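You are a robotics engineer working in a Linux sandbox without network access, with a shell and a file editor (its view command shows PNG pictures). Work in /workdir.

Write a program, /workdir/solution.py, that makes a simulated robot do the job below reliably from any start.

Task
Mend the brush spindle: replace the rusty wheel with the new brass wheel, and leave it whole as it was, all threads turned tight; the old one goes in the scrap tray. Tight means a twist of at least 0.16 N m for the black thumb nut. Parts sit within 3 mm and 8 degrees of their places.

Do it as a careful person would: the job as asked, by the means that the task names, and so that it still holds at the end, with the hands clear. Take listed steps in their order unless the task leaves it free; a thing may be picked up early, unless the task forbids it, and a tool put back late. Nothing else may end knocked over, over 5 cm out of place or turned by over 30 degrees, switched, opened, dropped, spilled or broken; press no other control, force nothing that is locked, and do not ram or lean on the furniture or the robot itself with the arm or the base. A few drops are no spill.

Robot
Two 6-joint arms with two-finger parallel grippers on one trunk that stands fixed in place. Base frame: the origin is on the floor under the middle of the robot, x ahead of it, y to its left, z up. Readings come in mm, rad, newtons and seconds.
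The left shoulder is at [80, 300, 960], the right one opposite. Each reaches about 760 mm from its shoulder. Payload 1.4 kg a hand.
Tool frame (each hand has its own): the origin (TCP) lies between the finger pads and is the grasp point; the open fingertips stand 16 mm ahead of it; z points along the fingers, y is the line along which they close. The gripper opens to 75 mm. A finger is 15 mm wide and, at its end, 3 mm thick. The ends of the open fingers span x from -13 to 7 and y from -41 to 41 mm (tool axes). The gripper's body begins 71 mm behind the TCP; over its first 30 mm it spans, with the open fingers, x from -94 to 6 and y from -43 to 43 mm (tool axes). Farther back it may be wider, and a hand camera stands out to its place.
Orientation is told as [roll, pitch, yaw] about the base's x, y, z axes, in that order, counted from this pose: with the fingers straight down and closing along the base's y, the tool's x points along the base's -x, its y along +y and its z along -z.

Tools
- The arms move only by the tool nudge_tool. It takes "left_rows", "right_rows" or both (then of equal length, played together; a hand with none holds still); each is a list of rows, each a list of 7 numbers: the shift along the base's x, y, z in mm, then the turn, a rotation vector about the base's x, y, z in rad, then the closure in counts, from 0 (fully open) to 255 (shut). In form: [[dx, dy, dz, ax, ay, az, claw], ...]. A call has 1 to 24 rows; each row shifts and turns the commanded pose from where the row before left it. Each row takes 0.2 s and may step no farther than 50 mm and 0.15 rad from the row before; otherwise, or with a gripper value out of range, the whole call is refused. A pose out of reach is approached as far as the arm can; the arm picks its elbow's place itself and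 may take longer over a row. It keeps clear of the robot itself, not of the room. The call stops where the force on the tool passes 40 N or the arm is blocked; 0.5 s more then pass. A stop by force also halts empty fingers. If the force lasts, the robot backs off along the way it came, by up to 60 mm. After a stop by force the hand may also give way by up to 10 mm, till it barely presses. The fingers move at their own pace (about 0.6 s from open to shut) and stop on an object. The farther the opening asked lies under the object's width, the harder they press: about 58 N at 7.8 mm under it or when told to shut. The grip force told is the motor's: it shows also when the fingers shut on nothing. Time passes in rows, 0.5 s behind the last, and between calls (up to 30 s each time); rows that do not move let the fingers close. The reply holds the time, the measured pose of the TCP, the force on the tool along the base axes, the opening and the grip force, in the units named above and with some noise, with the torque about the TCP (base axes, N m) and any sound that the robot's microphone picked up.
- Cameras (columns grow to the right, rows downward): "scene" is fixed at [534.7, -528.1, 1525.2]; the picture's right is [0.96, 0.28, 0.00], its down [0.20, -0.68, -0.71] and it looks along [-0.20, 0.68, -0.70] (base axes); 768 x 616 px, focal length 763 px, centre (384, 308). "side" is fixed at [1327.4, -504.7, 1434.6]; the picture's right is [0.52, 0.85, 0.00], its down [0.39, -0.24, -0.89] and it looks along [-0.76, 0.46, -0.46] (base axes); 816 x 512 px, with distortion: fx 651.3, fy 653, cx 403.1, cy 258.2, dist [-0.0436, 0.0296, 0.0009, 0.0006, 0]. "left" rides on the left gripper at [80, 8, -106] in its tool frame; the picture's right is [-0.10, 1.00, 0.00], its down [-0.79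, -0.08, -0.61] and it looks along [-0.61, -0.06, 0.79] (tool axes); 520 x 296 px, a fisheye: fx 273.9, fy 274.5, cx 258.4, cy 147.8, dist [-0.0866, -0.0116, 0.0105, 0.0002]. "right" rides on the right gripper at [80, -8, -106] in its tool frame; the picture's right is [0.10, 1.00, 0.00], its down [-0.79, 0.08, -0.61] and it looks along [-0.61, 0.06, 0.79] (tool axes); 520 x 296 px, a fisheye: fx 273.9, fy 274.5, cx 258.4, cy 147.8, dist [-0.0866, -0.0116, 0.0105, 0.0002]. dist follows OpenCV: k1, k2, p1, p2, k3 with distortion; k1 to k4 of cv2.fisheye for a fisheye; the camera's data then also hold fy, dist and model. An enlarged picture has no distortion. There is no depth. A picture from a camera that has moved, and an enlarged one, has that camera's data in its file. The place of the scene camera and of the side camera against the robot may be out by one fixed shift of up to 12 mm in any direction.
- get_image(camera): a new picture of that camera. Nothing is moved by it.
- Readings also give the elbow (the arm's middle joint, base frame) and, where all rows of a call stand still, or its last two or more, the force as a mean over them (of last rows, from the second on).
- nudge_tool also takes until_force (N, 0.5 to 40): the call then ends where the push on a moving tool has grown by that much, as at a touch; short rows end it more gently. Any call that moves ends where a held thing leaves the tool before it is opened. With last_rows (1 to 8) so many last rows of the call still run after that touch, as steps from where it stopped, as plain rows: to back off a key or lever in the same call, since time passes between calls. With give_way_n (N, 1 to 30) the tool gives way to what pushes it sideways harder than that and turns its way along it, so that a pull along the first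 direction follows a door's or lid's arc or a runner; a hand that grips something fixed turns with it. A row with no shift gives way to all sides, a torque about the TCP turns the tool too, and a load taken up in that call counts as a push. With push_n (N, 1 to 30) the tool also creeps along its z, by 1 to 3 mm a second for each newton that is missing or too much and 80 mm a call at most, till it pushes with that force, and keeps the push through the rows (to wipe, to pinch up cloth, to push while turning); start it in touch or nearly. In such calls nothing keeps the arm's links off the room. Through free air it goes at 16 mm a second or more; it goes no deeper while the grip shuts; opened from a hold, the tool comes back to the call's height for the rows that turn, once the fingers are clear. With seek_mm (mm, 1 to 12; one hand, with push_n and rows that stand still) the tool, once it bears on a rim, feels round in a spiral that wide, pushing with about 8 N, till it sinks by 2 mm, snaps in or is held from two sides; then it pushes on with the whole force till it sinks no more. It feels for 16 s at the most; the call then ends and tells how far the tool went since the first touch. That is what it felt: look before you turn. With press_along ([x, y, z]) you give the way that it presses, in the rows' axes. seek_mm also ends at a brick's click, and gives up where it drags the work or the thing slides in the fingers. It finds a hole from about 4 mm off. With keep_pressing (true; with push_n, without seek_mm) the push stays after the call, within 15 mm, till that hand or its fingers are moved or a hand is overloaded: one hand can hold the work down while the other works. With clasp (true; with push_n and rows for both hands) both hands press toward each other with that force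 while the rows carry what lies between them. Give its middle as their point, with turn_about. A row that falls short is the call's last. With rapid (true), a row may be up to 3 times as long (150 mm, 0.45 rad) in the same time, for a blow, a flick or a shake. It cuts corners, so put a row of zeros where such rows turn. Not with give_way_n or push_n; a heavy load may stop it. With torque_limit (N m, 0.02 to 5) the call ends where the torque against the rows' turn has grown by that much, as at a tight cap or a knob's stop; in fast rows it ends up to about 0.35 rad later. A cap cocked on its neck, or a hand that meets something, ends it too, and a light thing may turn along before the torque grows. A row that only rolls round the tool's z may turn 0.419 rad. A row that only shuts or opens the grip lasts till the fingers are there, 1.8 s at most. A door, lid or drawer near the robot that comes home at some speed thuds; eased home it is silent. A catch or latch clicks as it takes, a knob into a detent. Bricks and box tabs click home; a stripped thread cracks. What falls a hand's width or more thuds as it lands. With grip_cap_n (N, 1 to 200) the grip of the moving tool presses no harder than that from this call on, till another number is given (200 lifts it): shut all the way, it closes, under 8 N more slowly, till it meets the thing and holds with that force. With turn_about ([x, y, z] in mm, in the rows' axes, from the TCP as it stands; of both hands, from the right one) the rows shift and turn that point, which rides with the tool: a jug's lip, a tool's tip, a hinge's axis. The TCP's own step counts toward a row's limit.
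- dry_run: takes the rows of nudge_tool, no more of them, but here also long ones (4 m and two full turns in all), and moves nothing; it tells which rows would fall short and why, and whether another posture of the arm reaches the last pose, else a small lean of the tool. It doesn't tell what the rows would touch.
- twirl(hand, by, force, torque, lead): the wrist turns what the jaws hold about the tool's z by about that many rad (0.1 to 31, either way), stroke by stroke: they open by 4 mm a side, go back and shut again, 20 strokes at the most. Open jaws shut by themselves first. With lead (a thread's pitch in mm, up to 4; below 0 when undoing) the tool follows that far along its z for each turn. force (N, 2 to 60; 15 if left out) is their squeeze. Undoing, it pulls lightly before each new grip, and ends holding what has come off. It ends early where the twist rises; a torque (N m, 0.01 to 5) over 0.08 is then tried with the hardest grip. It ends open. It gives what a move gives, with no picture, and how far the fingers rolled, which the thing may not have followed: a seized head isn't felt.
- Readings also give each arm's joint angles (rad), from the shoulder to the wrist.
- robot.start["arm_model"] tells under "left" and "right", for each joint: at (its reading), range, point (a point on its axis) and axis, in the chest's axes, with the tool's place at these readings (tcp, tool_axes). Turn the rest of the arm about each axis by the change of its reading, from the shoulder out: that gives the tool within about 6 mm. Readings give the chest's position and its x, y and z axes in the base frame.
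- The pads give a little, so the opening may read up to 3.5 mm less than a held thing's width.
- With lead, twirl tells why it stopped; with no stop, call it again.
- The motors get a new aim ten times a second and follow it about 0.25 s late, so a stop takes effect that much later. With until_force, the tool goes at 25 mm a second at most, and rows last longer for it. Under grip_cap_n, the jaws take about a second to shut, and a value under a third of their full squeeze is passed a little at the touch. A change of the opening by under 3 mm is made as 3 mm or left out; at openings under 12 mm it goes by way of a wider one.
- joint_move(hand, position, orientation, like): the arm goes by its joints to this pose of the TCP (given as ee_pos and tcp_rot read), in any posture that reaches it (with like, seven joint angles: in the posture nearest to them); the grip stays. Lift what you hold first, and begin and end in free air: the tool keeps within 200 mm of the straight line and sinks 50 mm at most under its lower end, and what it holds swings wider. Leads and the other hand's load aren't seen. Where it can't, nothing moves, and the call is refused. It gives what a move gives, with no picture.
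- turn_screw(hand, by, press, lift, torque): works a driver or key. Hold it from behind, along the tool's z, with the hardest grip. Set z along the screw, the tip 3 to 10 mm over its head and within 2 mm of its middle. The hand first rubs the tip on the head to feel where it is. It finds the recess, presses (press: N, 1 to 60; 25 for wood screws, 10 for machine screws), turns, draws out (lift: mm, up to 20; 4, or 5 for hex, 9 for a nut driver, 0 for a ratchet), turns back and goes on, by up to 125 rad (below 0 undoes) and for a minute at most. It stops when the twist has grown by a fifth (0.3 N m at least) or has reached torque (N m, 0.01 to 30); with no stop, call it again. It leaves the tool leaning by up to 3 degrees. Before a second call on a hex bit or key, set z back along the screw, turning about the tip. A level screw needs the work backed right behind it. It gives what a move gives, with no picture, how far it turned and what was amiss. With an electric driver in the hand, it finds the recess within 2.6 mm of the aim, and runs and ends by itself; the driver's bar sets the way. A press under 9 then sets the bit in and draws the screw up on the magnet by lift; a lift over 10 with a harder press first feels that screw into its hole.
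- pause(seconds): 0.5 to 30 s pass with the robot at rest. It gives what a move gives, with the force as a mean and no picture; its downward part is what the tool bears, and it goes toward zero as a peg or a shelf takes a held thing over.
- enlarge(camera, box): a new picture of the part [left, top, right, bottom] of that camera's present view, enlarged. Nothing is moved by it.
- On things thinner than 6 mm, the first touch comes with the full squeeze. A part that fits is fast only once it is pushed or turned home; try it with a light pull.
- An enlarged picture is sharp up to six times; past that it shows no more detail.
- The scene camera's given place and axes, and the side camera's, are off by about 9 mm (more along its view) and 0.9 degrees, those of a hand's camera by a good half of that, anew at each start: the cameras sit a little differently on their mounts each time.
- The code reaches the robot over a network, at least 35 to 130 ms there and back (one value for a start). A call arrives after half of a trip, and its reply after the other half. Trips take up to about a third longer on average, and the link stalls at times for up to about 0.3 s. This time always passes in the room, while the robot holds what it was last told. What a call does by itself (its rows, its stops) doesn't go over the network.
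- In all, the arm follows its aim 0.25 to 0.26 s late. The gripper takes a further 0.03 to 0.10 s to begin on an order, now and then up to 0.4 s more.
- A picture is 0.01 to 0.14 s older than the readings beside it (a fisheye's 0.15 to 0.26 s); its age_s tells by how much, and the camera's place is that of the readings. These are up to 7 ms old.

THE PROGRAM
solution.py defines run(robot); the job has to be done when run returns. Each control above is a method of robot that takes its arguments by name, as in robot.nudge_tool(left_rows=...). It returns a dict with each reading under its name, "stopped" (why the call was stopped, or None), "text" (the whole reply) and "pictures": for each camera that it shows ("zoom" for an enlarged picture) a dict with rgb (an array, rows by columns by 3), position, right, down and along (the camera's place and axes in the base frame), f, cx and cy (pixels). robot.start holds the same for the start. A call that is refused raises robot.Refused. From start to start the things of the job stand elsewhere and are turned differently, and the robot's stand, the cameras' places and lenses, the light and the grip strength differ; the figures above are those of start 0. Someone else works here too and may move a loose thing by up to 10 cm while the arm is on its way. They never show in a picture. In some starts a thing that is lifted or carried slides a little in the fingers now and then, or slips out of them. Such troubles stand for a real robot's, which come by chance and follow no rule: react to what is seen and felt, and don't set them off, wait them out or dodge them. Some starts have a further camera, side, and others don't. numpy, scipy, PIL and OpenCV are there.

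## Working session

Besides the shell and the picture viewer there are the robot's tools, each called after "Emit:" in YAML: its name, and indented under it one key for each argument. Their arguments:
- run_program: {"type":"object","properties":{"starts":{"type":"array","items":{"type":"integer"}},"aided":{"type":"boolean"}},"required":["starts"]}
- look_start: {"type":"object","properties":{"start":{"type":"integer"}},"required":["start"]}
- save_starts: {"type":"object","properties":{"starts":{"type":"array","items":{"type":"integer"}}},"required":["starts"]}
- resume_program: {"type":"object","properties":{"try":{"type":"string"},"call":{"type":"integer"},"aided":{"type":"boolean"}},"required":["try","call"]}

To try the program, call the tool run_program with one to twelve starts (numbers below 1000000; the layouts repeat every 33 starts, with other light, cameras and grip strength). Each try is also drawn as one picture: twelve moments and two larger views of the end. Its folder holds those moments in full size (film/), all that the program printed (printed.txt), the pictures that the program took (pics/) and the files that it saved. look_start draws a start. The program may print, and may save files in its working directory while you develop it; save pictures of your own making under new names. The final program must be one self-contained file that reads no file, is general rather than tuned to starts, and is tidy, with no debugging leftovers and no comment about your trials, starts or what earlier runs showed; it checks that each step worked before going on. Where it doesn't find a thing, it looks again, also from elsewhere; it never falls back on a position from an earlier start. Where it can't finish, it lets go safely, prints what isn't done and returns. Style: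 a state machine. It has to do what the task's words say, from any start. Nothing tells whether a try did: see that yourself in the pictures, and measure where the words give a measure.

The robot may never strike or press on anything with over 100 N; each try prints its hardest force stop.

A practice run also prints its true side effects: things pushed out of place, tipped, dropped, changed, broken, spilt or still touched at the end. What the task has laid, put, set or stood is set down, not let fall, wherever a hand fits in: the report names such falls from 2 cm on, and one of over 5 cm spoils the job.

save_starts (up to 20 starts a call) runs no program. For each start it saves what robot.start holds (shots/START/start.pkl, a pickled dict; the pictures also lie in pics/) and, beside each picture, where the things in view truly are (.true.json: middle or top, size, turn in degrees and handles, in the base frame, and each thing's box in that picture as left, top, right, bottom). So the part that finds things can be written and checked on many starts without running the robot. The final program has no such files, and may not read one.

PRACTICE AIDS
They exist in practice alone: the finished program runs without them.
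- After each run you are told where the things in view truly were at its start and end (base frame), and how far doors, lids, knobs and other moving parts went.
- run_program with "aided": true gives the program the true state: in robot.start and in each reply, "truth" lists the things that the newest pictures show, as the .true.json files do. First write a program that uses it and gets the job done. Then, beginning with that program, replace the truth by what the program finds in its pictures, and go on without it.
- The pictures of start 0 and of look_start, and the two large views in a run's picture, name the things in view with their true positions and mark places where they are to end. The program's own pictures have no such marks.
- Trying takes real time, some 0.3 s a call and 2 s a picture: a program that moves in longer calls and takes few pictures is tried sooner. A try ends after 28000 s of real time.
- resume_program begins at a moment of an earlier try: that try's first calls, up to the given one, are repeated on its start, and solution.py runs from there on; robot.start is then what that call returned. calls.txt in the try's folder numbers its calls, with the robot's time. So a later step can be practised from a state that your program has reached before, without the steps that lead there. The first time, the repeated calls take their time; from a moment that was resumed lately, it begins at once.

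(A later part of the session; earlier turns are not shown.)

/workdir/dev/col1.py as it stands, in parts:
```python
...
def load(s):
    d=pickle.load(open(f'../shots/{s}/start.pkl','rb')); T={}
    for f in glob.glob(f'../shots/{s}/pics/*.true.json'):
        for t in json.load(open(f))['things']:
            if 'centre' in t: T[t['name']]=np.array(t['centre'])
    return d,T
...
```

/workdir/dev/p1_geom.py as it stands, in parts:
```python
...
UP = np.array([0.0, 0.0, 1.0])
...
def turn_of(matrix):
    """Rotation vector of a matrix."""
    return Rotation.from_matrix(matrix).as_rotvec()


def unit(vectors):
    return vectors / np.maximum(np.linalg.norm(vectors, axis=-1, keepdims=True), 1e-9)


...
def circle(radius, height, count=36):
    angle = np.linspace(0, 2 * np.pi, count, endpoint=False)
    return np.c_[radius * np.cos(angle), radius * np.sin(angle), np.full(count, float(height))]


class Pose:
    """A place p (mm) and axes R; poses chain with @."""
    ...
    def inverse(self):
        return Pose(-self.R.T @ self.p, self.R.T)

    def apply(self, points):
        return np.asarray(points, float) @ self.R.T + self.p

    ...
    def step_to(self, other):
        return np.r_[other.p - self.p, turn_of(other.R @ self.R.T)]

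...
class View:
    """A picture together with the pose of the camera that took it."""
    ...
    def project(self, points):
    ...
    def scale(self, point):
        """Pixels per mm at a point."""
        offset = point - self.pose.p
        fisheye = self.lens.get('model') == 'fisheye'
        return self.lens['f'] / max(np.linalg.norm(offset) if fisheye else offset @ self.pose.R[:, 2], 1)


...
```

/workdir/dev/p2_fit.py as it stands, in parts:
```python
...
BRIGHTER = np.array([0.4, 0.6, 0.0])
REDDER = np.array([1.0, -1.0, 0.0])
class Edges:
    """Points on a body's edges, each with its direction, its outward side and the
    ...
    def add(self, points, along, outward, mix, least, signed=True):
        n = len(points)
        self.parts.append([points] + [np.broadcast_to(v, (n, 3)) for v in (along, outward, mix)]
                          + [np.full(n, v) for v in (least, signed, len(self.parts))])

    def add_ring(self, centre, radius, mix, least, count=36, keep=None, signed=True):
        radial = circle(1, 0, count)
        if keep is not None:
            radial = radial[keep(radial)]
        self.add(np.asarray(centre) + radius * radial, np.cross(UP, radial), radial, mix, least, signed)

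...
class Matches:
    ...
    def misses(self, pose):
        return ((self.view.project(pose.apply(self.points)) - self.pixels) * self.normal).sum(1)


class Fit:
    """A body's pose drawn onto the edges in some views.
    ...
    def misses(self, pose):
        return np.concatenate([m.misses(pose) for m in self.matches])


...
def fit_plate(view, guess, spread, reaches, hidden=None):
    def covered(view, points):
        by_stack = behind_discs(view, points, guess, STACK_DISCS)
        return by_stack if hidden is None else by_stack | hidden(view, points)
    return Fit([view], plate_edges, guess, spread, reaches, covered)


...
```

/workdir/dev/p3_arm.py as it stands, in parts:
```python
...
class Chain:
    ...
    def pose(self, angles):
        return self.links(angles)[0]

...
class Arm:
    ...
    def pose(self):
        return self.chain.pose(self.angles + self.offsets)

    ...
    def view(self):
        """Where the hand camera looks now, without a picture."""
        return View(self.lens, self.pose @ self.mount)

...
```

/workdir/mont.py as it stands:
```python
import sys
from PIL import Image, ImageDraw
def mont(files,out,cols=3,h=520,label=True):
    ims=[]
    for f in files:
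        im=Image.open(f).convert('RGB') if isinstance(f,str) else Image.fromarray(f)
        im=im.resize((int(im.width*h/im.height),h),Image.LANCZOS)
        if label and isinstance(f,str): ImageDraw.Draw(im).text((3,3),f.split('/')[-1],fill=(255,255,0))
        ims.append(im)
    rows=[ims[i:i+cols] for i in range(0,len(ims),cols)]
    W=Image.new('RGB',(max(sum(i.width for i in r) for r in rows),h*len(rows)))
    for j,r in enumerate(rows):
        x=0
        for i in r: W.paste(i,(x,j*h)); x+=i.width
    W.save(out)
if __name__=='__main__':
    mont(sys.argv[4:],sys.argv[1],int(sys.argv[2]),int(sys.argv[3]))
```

View /tmp/m1.png

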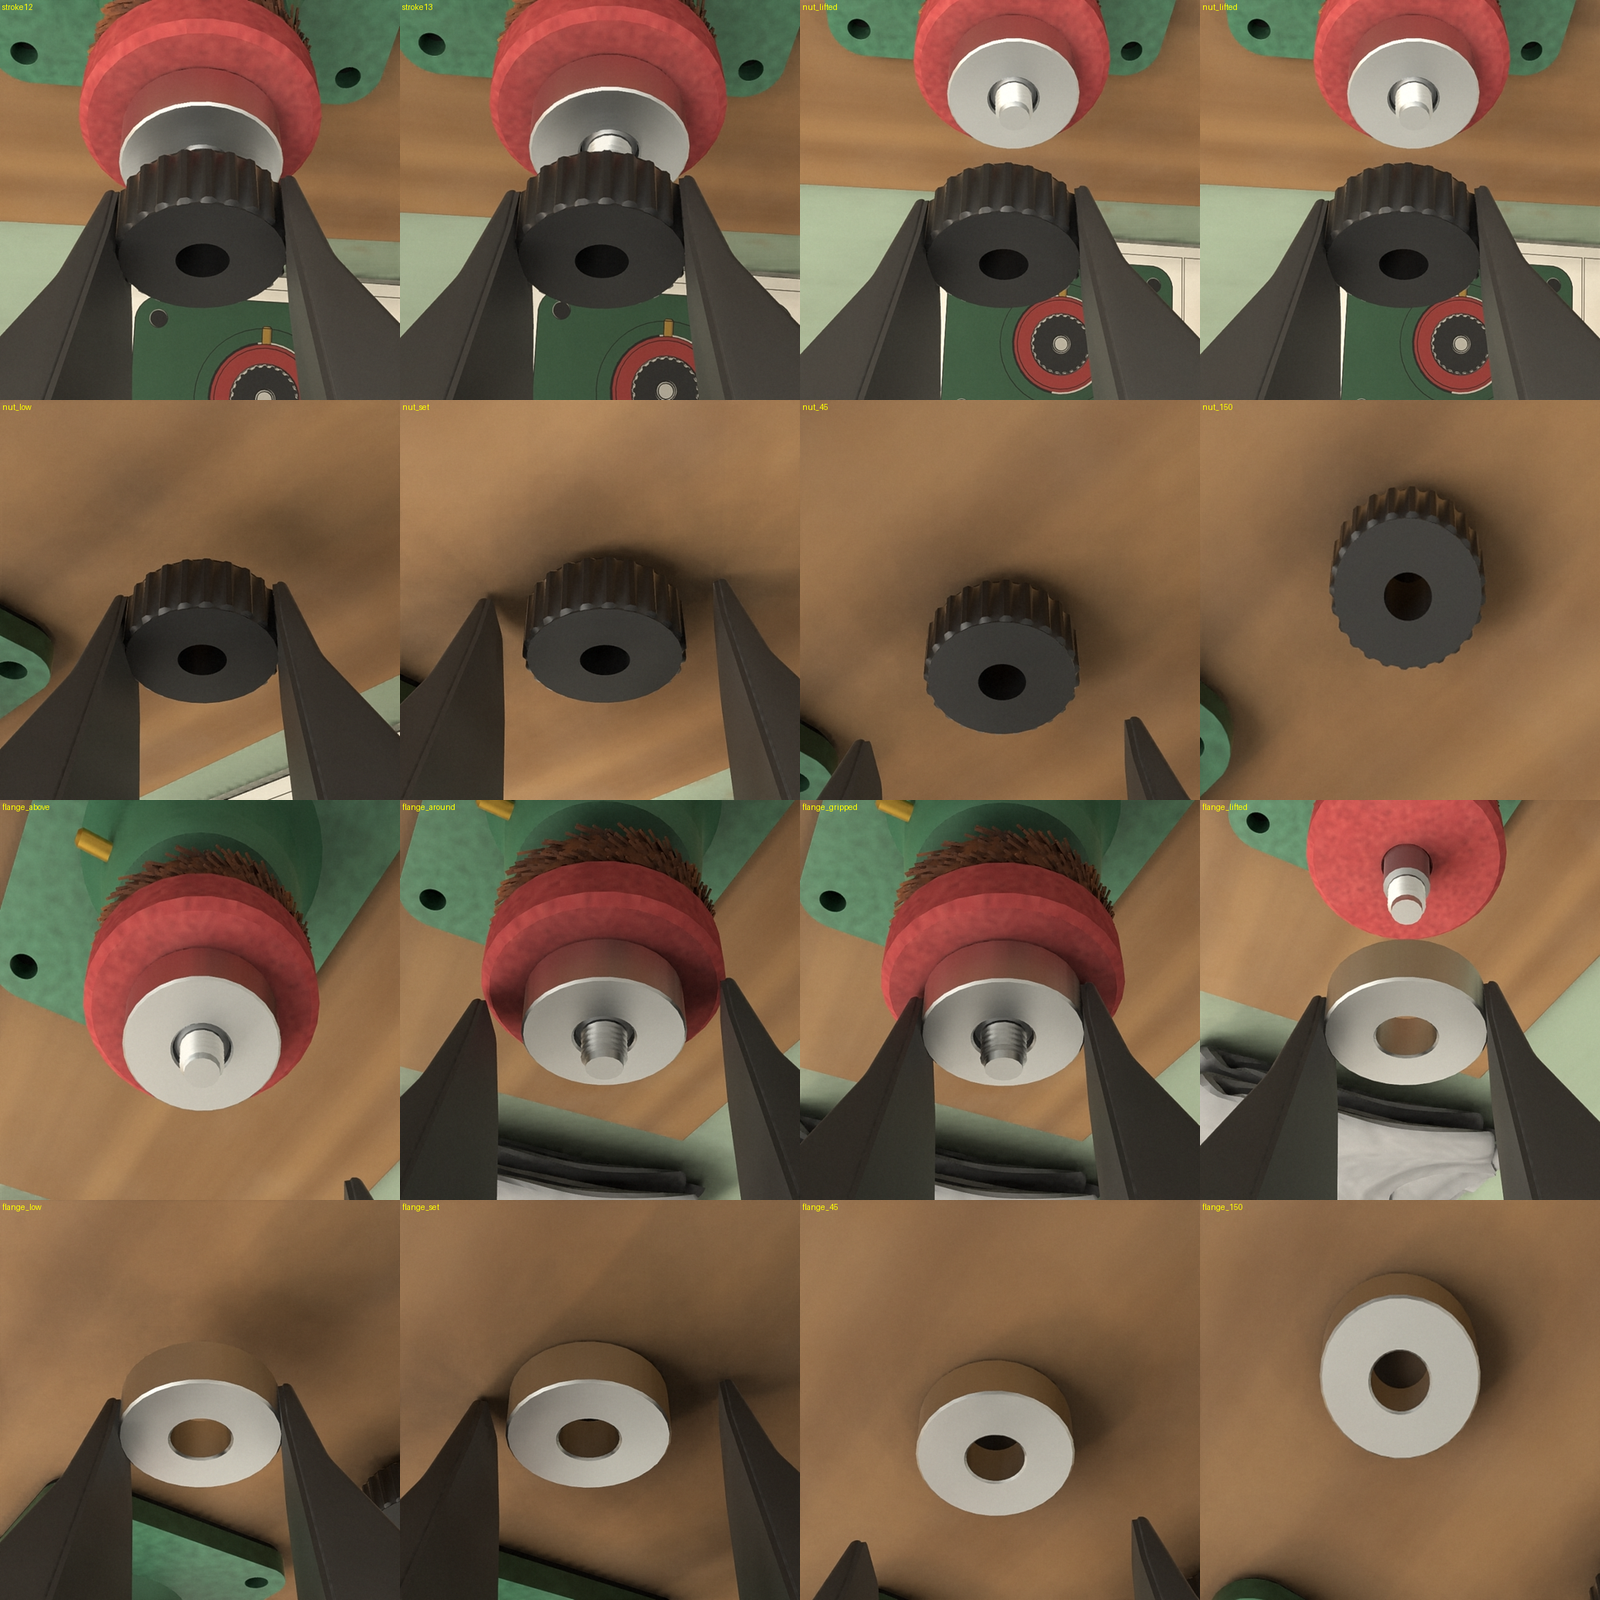

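View /tmp/m2.png

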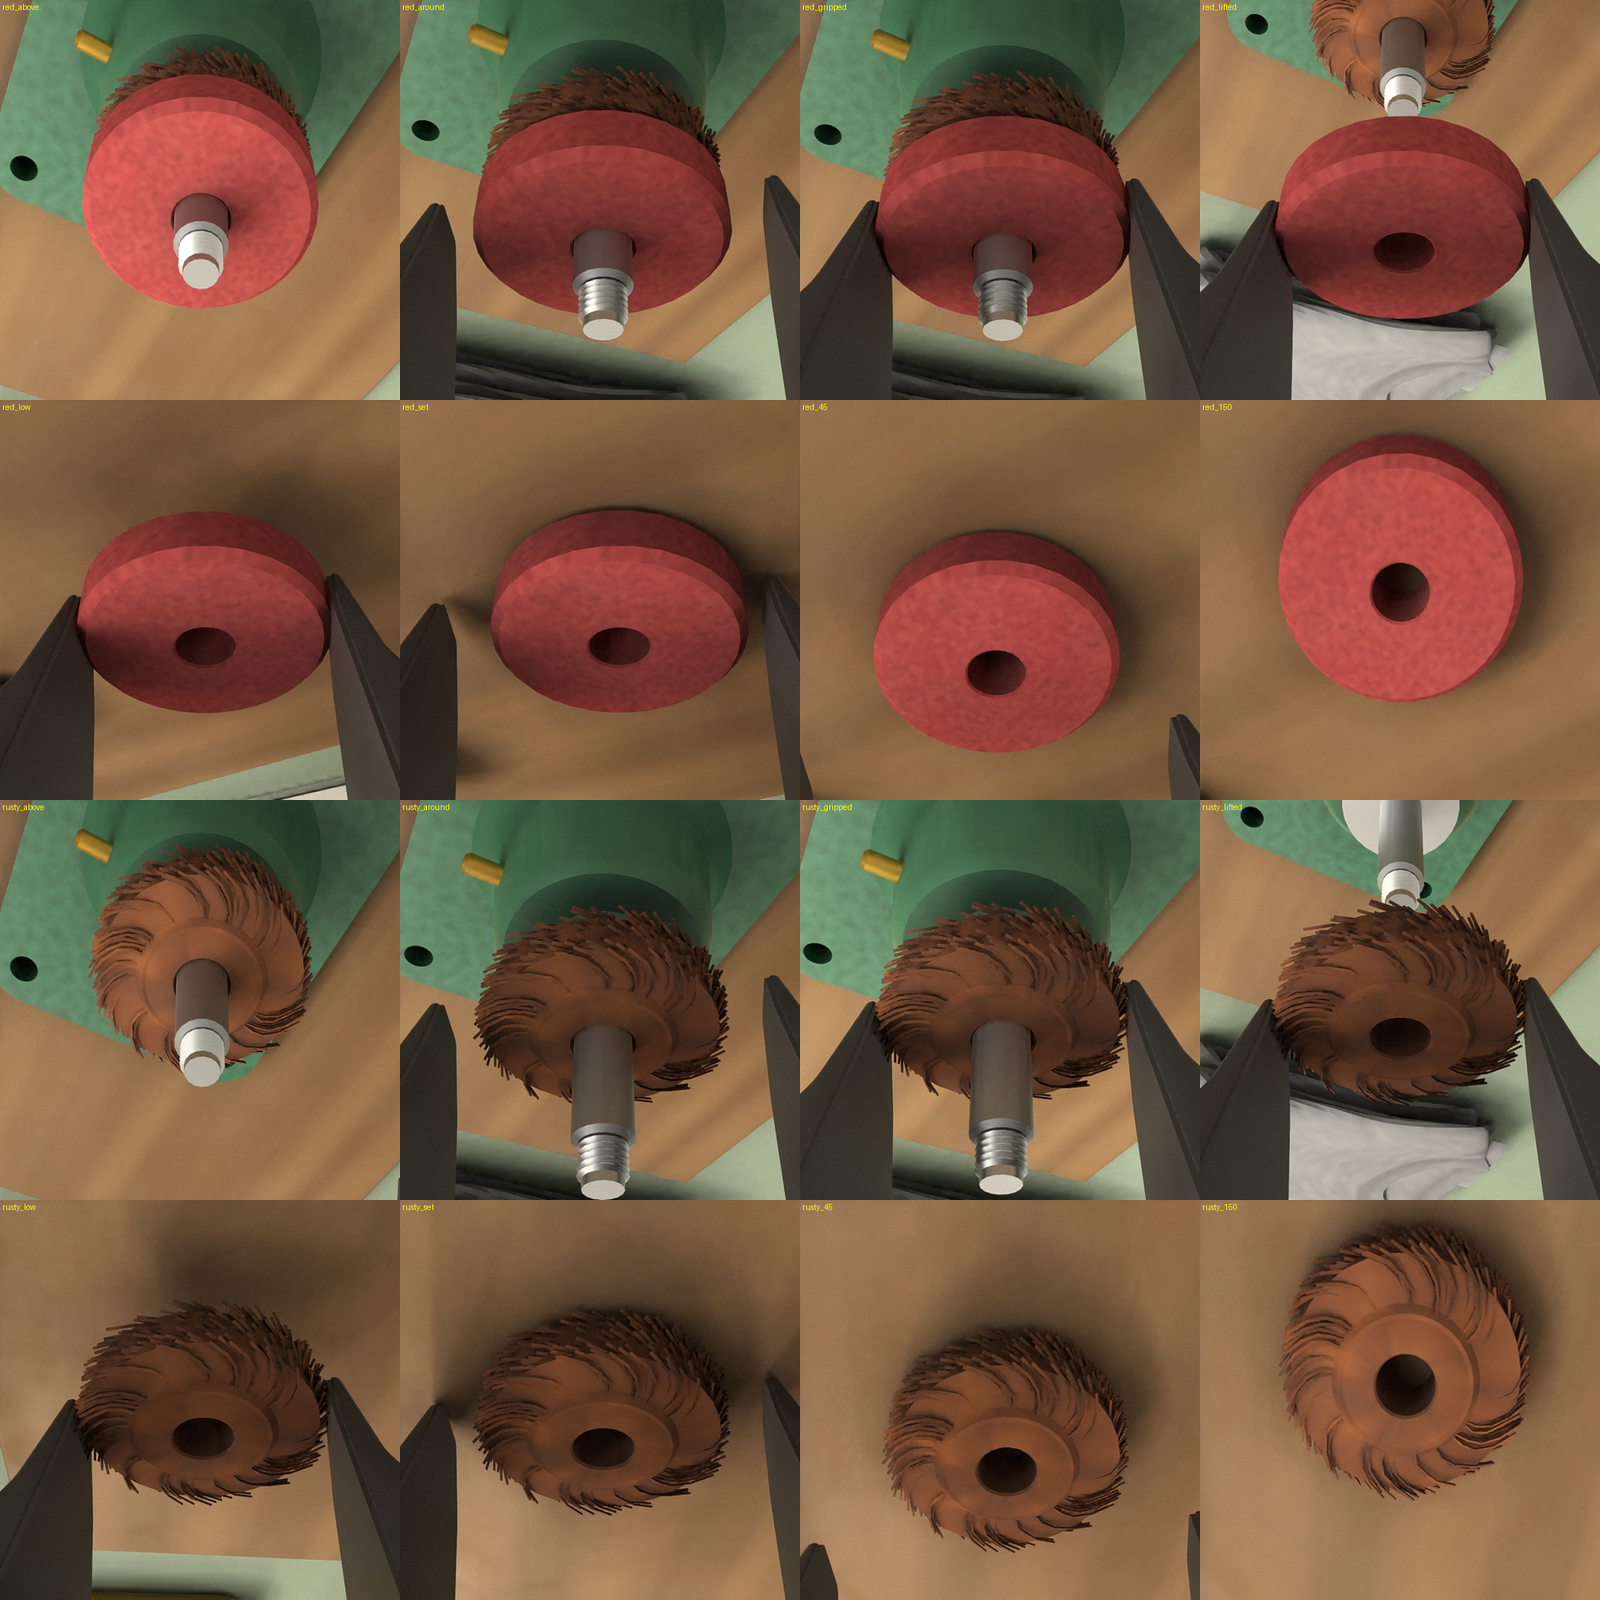

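View /tmp/m3.png

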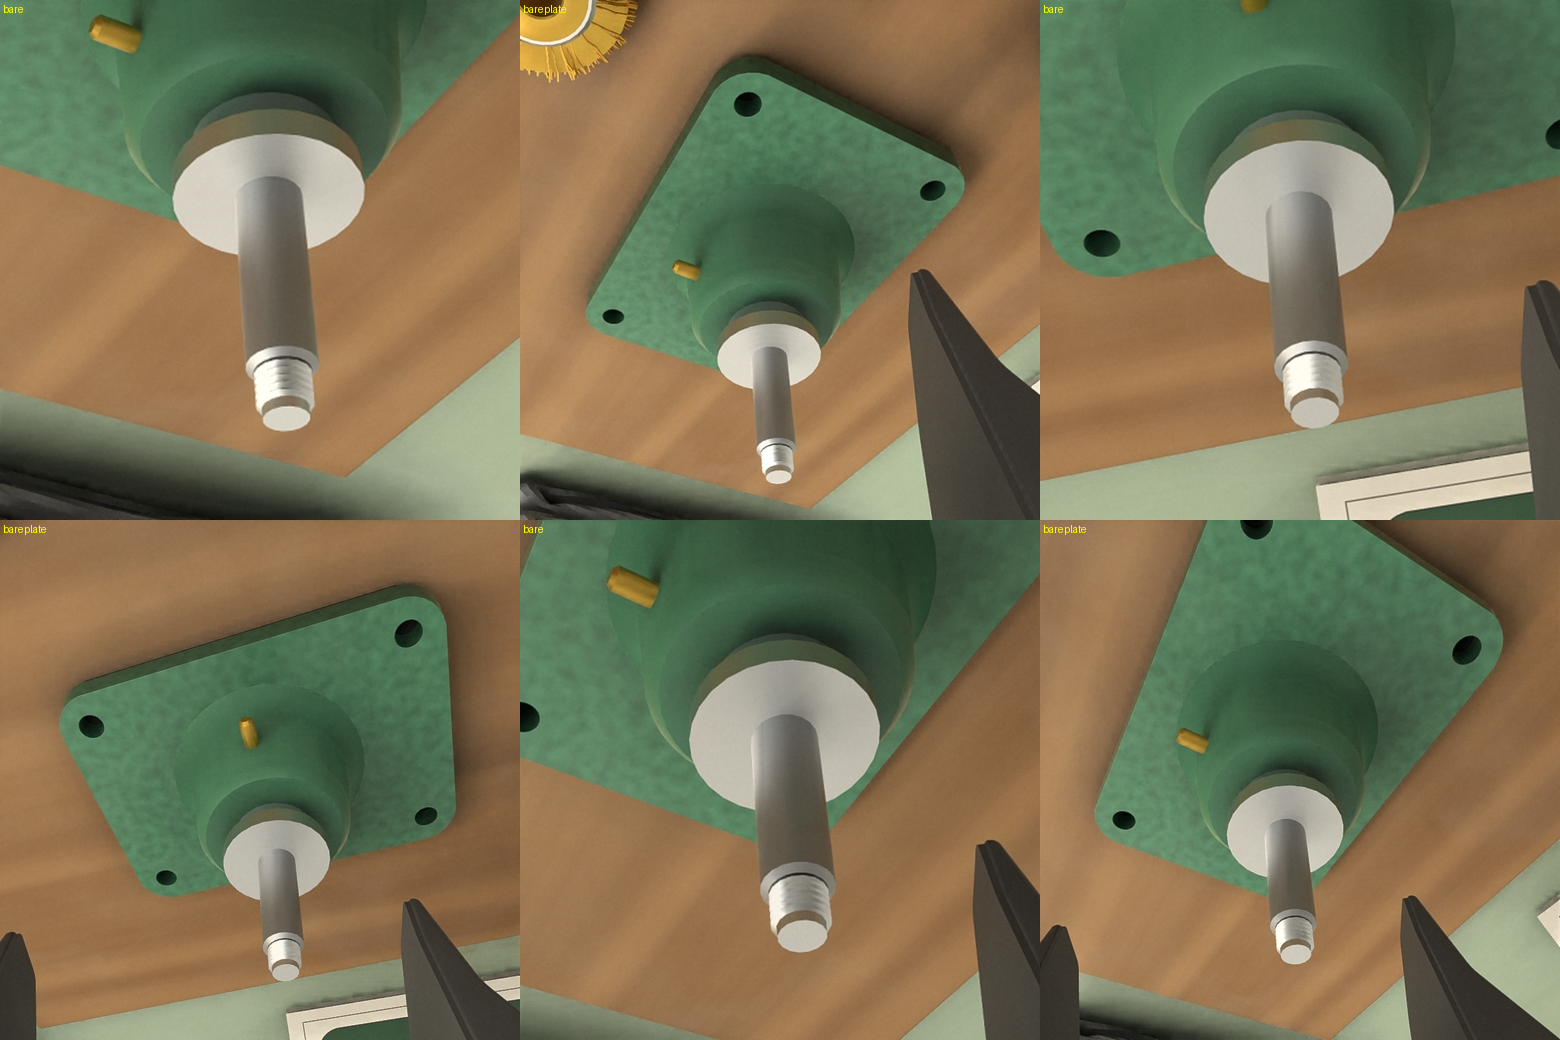

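View /tmp/m4.png

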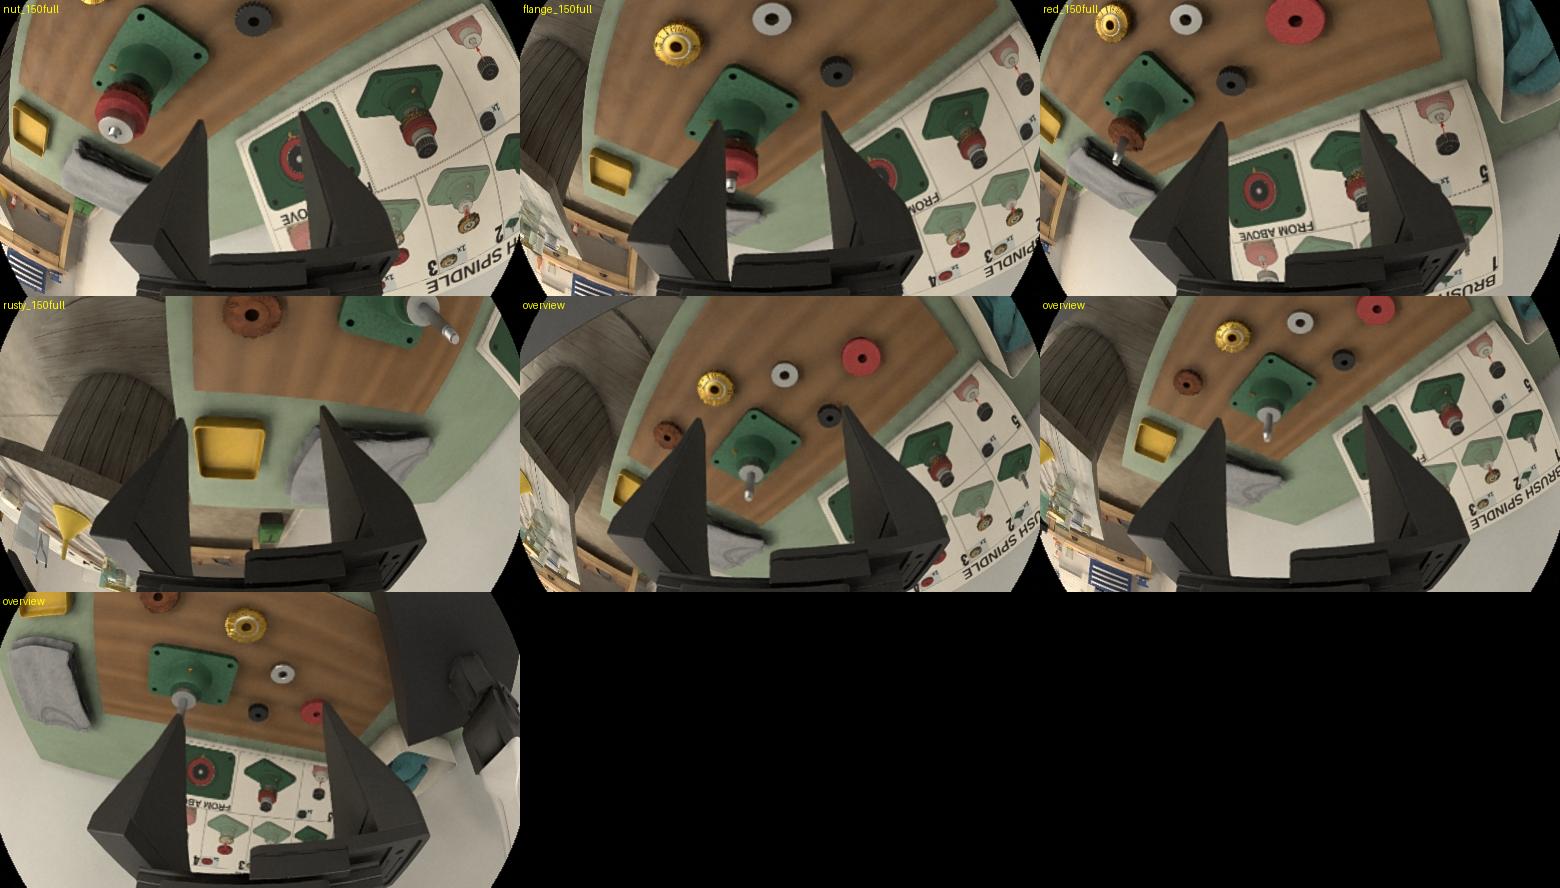

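```bash
cd /workdir/dev; cat > lib.py <<'E'
import pickle,sys,json,time
sys.path.insert(0,'/workdir')
from mont import mont
from PIL import Image, ImageDraw
import os
for f in ['p1_geom.py','p2_fit.py','p3_arm.py']+(['p4_parts.py'] if os.path.exists('/workdir/dev/p4_parts.py') else []): exec(open('/workdir/dev/'+f).read())
np.set_printoptions(precision=2,suppress=True,linewidth=170)
def views(run):
    st,log,D=pickle.load(open(f'/workdir/runs/{run}/log.pkl','rb'))
    return st,log,D,[(v[0],View(v[1],Pose(v[2],v[3])),Pose(v[4],v[5]),v[6],v[7]) for v in D.get('views',[])]
def lab(rgb,t):
    im=Image.fromarray(np.clip(rgb,0,255).astype(np.uint8)); ImageDraw.Draw(im).text((3,3),t,fill=(255,255,0)); return np.array(im)
def rect(v,c,half=32,px=8):
    g=np.arange(-half,half,1/px); X,Y=np.meshgrid(g,g); u=v.project(c+np.stack([X,-Y,0*X],-1)).astype(np.float32)
    return cv2.remap(v.lens['rgb'],u[...,0],u[...,1],cv2.INTER_CUBIC)
E
cat > g1.py <<'E'
exec(open('lib.py').read())
st,log,D,V=views('008_start0'); S=Pose(*D['S']); out=[]
H=dict(nut=18,flange=12,red=14,rusty=14); B=lambda a,b:S.apply([a-90,b-25,0]) if abs(S.R[0,0]-.707)<.2 else S.apply([90-a,25-b,0])
spot=dict(nut=B(-40,70),flange=B(-50,-20),red=B(-140,40),rusty=B(150,-110))
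for tag,v,P,op,T in V:
    n,_,k=tag.partition('_')
    if k in('set','45','150'):
        r0=5.3 if n=='nut' else 6.6
        best=None
        for r in np.arange(r0-.6,r0+.9,.1):
            e=Edges(); e.add_ring([0,0,H[n]],r,BRIGHTER,5,48)
            f=Fit([v],lambda *_:e,Pose(spot[n]+[2,-1,0]) if best is None else best[2].pose,[5,5,1e-3,1e-5,1e-5,1e-5],(5,3,1.5,.7,.5))
            m=f.misses(f.pose)/v.scale(f.pose.p); sc=np.median(abs(m))
            if best is None or sc<best[0]: best=(sc,r,f,np.median(m))
        sc,r,f,mm=best; print(tag,'r',round(r-mm,2),round(sc,3),f.pose.p-spot[n],f.share)
        im=rect(v,f.pose.p+UP*H[n])
        for rr in range(5,31,5): cv2.ellipse(im,(256,256),(rr*8,rr*8),0,-8,8,(0,255,255),1); cv2.ellipse(im,(256,256),(rr*8,rr*8),0,172,188,(0,255,255),1)
        out.append(lab(im,tag))
mont(out,'/tmp/m.png',3,420)
E
python3 g1.py
```

```text
nut_set r 5.32 0.016 [ 3.06 -0.47  0.  ] 1.0
nut_45 r 5.33 0.03 [ 4.08 -0.7   0.  ] 1.0
nut_150 r 5.34 0.035 [5.48 0.71 0.  ] 1.0
flange_set r 6.61 0.016 [ 0.96 -2.71  0.  ] 0.9375
flange_45 r 7.09 0.016 [ 2.14 -2.62  0.  ] 0.4583333333333333
flange_150 r 6.62 0.02 [ 3.49 -1.27  0.  ] 0.625
red_set r 6.61 0.022 [4.71 0.2  0.  ] 0.9791666666666666
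red_45 r 7.09 0.026 [5.67 0.08 0.  ] 0.6875
red_150 r 6.63 0.028 [6.52 1.09 0.  ] 1.0
rusty_set r 6.69 0.012 [ 2.7  -1.97  0.  ] 1.0
rusty_45 r 6.7 0.015 [ 3.56 -2.25  0.  ] 1.0
rusty_150 r 6.68 0.019 [ 4.62 -3.42  0.  ] 1.0
```

View /tmp/m.png

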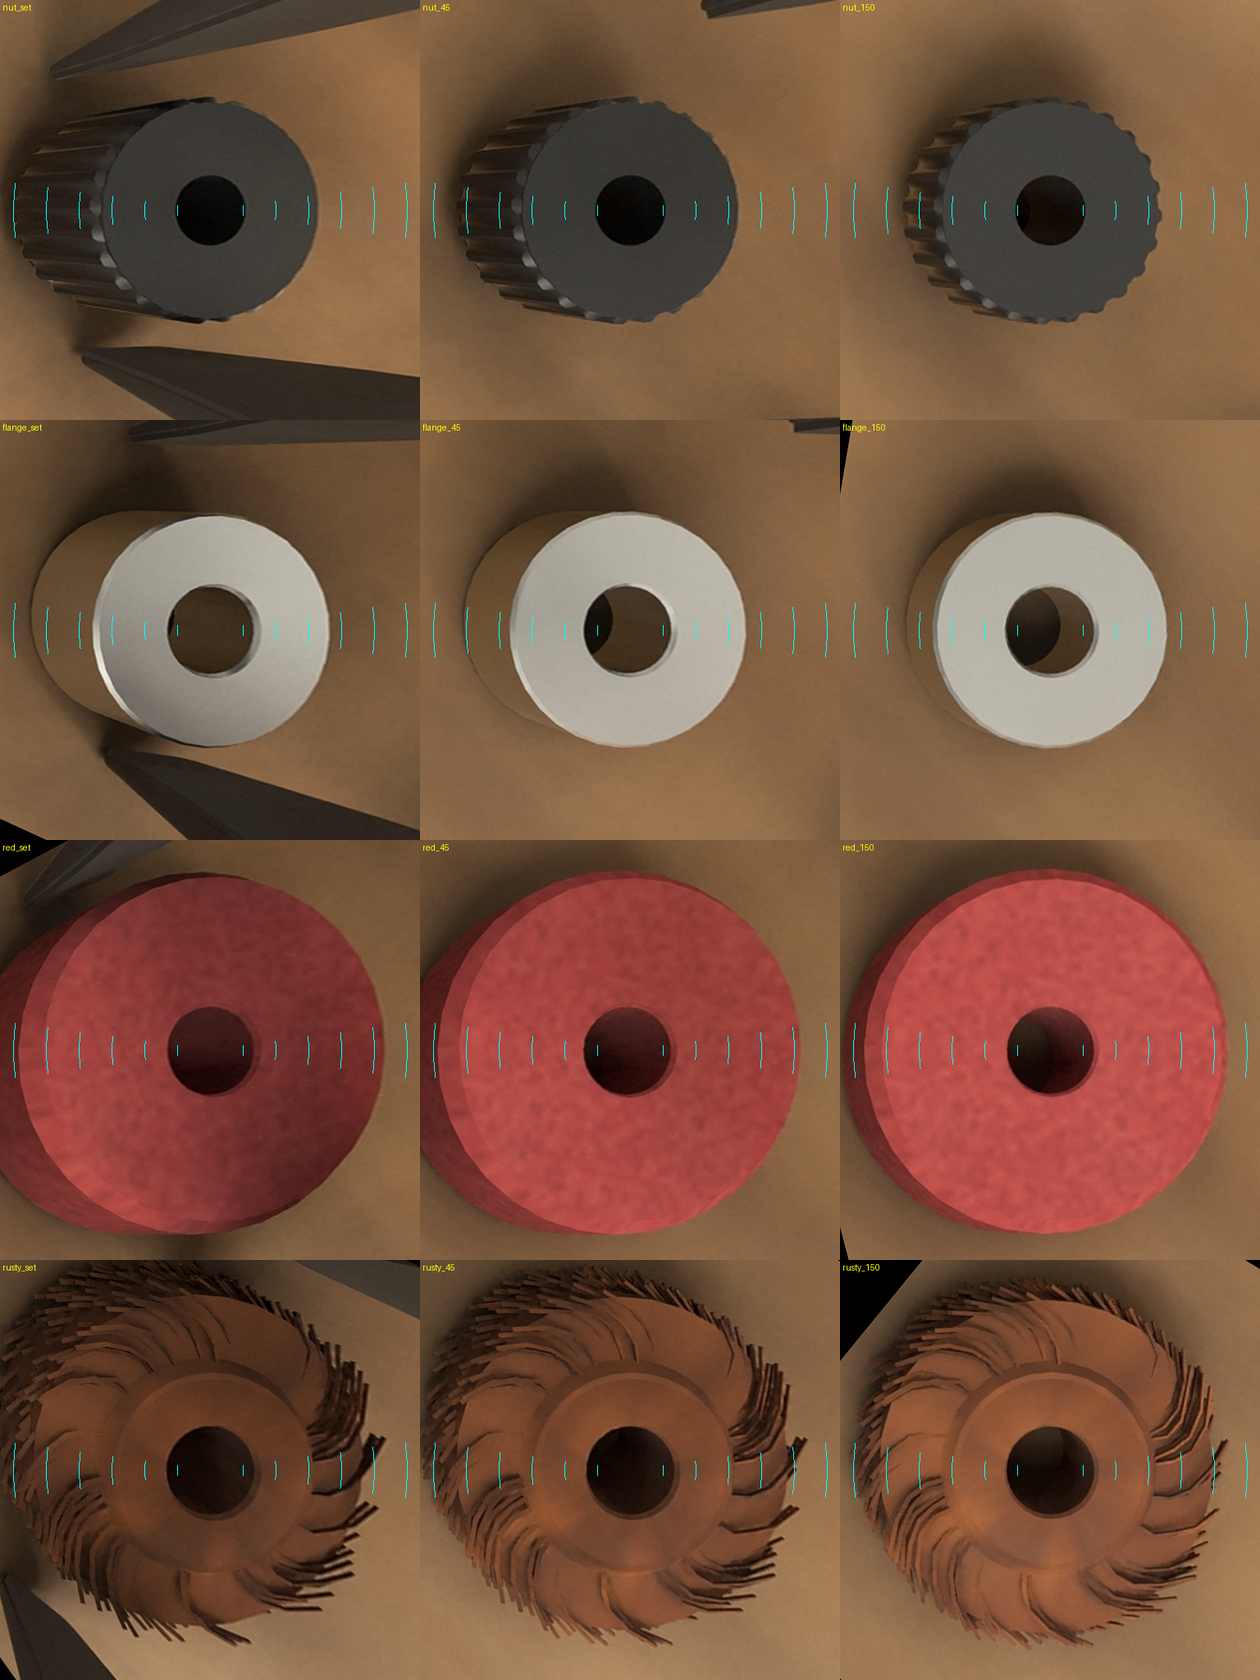

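```bash
cd /workdir/dev; cat > g2.py <<'E'
exec(open('lib.py').read())
st,log,D,V=views('008_start0'); S=Pose(*D['S']); out=[]
def outline(e,view,pose,profile,inner,mix,least,count=48,keep=None,signed=True):
    eye=pose.inverse().apply(view.pose.p); pr=np.array(profile,float); u=circle(1,0,count)
    w=-eye/(eye[2]-pr[0,1]); sup=pr[:,0]+pr[:,1]*(u[:,:2]@w[:2])[:,None]
    k=sup.argmin(1) if inner else sup.argmax(1)
    m=np.ones(count,bool) if keep is None else keep(u@unit(w*[1,1,0]))
    e.add((u*pr[k,:1]+UP*pr[k,1:])[m],np.cross(UP,u)[m],u[m],mix,least,signed)
def flange(view,pose):
    e=Edges(); outline(e,view,pose,[(6.6,11.5),(7.1,12)],True,BRIGHTER,8); outline(e,view,pose,[(17.3,12),(18,11.3)],False,-np.array([0,0,1.]),8); return e
def red(view,pose):
    e=Edges(); outline(e,view,pose,[(6.6,13.5),(7.1,14)],True,BRIGHTER,4); outline(e,view,pose,[(26,14),(28,12),(28,2),(26,0)],False,-REDDER,8); return e
def draw(v,f,tag):
    im=cv2.resize(v.lens['rgb'],None,fx=2,fy=2)
    m=f.matches[0]; u=v.project(f.pose.apply(m.points))
    for a,b in zip(u,m.pixels): cv2.circle(im,tuple((b*2+.5).astype(int)),2,(0,255,0),-1); cv2.circle(im,tuple((a*2+.5).astype(int)),1,(255,0,255),-1)
    return lab(im,tag)
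B=lambda a,b:S.apply([a-90,b-25,0]) if abs(S.R[0,0]-.707)<.2 else S.apply([90-a,25-b,0])
for tag,v,P,op,T in V:
    if tag=='bareplate':
        f=fit_plate(v,S,[4,4,4,.02,.02,.02],(4,2,1,.7)); print('plate',S.step_to(f.pose)*[1,1,1,57,57,57],f.count)
        for r,z,nm in[(4,110,'tip'),(18,62,'collar')]:
            e=Edges(); e.add_ring([0,0,z],r,-np.array([0,0,1.]),8,48)
            g=Fit([v],lambda *_:e,f.pose,[3,3,1e-4,1e-6,1e-6,1e-6],(2,1,.5)); print('  ',nm,g.pose.p-f.pose.p,g.pose.p-S.p,g.share,np.median(g.misses(g.pose))/v.scale(S.p+UP*z))
    n,_,k=tag.partition('_')
    if n in('flange','red') and k in('above','around','gripped','set','45','150','lifted','low'):
        c=S.p+UP*dict(flange=90,red=76)[n] if k in('above','around','gripped') else dict(flange=B(-50,-20),red=B(-140,40))[n]+[3,-1,0]
        if k in('lifted','low'): c=P.apply(hold)
        f=Fit([v],dict(flange=flange,red=red)[n],Pose(c),[4,4,4,.02,.02,1e-6],(4,2,1,.5))
        if k=='gripped': hold=P.inverse().apply(f.pose.p)
        print(tag,f.pose.p-c,np.degrees(turn_of(f.pose.R)),round(f.share,2),f.doubt[:3],'tool',P.inverse().apply(f.pose.p))
        if k in('gripped','set','150'): out.append(draw(v,f,tag))
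mont(out,'/tmp/m.png',3,560)
E
python3 g2.py
```

```text
flange_above [ 0.1  -0.83 -0.42] [0.01 0.07 0.  ] 0.66 [0.46 0.19 0.57] tool [17.55 -0.27 75.32]
flange_around [-0.39  0.36 -0.1 ] [-0.06 -0.25  0.  ] 0.59 [0.73 0.25 0.58] tool [ 2.01  0.08 18.47]
flange_gripped [-0.36  0.18 -0.14] [-0.04 -0.22  0.  ] 0.58 [0.83 0.3  0.67] tool [ 1.98 -0.09 18.62]
flange_lifted [ 0.32 -0.06 -0.17] [ 0.15  0.29 -0.  ] 0.62 [0.83 0.3  0.68] tool [ 1.71 -0.07 18.86]
flange_low [ 0.08 -0.01 -0.06] [ 0.04 -0.15 -0.  ] 0.71 [0.88 0.19 0.68] tool [ 1.92 -0.09 18.7 ]
flange_set [-1.21 -1.86 -0.1 ] [ 0.   -0.19  0.  ] 0.8 [0.82 0.19 0.64] tool [ 1.98 -3.4  18.49]
flange_45 [-0.83 -1.59  0.04] [ 0.04 -0.05 -0.  ] 0.92 [0.55 0.16 0.58] tool [ 9.59 -1.29 57.26]
flange_150 [ 0.84 -0.32 -0.38] [0.11 0.41 0.  ] 0.79 [0.51 0.19 0.92] tool [ 34.15  -0.09 158.62]
red_above [ 0.36 -1.49 -0.23] [-0.15 -0.1   0.  ] 0.52 [0.28 0.13 0.43] tool [21.89 -1.54 87.59]
red_around [-0.92  0.61  0.24] [ 0.12 -0.4  -0.  ] 0.4 [0.63 0.24 0.51] tool [ 1.88 -0.31 17.97]
red_gripped [-1.    0.53  0.76] [ 0.15 -0.48 -0.  ] 0.42 [0.54 0.24 0.46] tool [ 0.19 -0.22 18.6 ]
red_lifted [ 0.55 -0.09 -0.24] [-0.    0.26  0.  ] 0.82 [0.35 0.15 0.28] tool [-0.29 -0.19 18.96]
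red_low [0.11 0.13 0.04] [ 0.31 -0.26  0.  ] 0.77 [0.6  0.19 0.45] tool [ 0.04 -0.14 18.6 ]
red_set [1.53 1.23 0.58] [0.34 0.24 0.  ] 0.8 [0.38 0.15 0.29] tool [ 1.12  3.64 18.83]
red_45 [2.33 1.16 0.31] [0.34 0.01 0.  ] 0.96 [0.27 0.11 0.3 ] tool [ 6.24  2.47 59.6 ]
red_150 [ 3.92  2.32 -0.43] [ 0.33  0.12 -0.  ] 0.98 [0.23 0.11 0.43] tool [ 32.16   3.46 161.32]
plate [ 0.17  0.92  0.33 -0.05 -0.03  0.28] 100
   tip [-0.01  0.01 -0.  ] [0.16 0.94 0.33] 1.0 0.015617774042756586
   collar [-0.44  0.11 -0.  ] [-0.27  1.04  0.33] 0.875 0.014142399185906486
plate [ 0.03 -0.6   0.33  0.03 -0.05 -0.  ] 153
   tip [-0.05 -0.   -0.  ] [-0.02 -0.6   0.33] 1.0 0.02954135069233562
   collar [-0.28 -0.17 -0.  ] [-0.25 -0.77  0.33] 0.875 0.014339146577986106
plate [ 0.12  0.23  0.08 -0.09  0.    0.28] 82
   tip [-0.29  0.06 -0.  ] [-0.17  0.28  0.08] 1.0 0.00010316612963954019
   collar [-0.46  0.1  -0.  ] [-0.34  0.33  0.08] 0.875 0.020221946772741018
```

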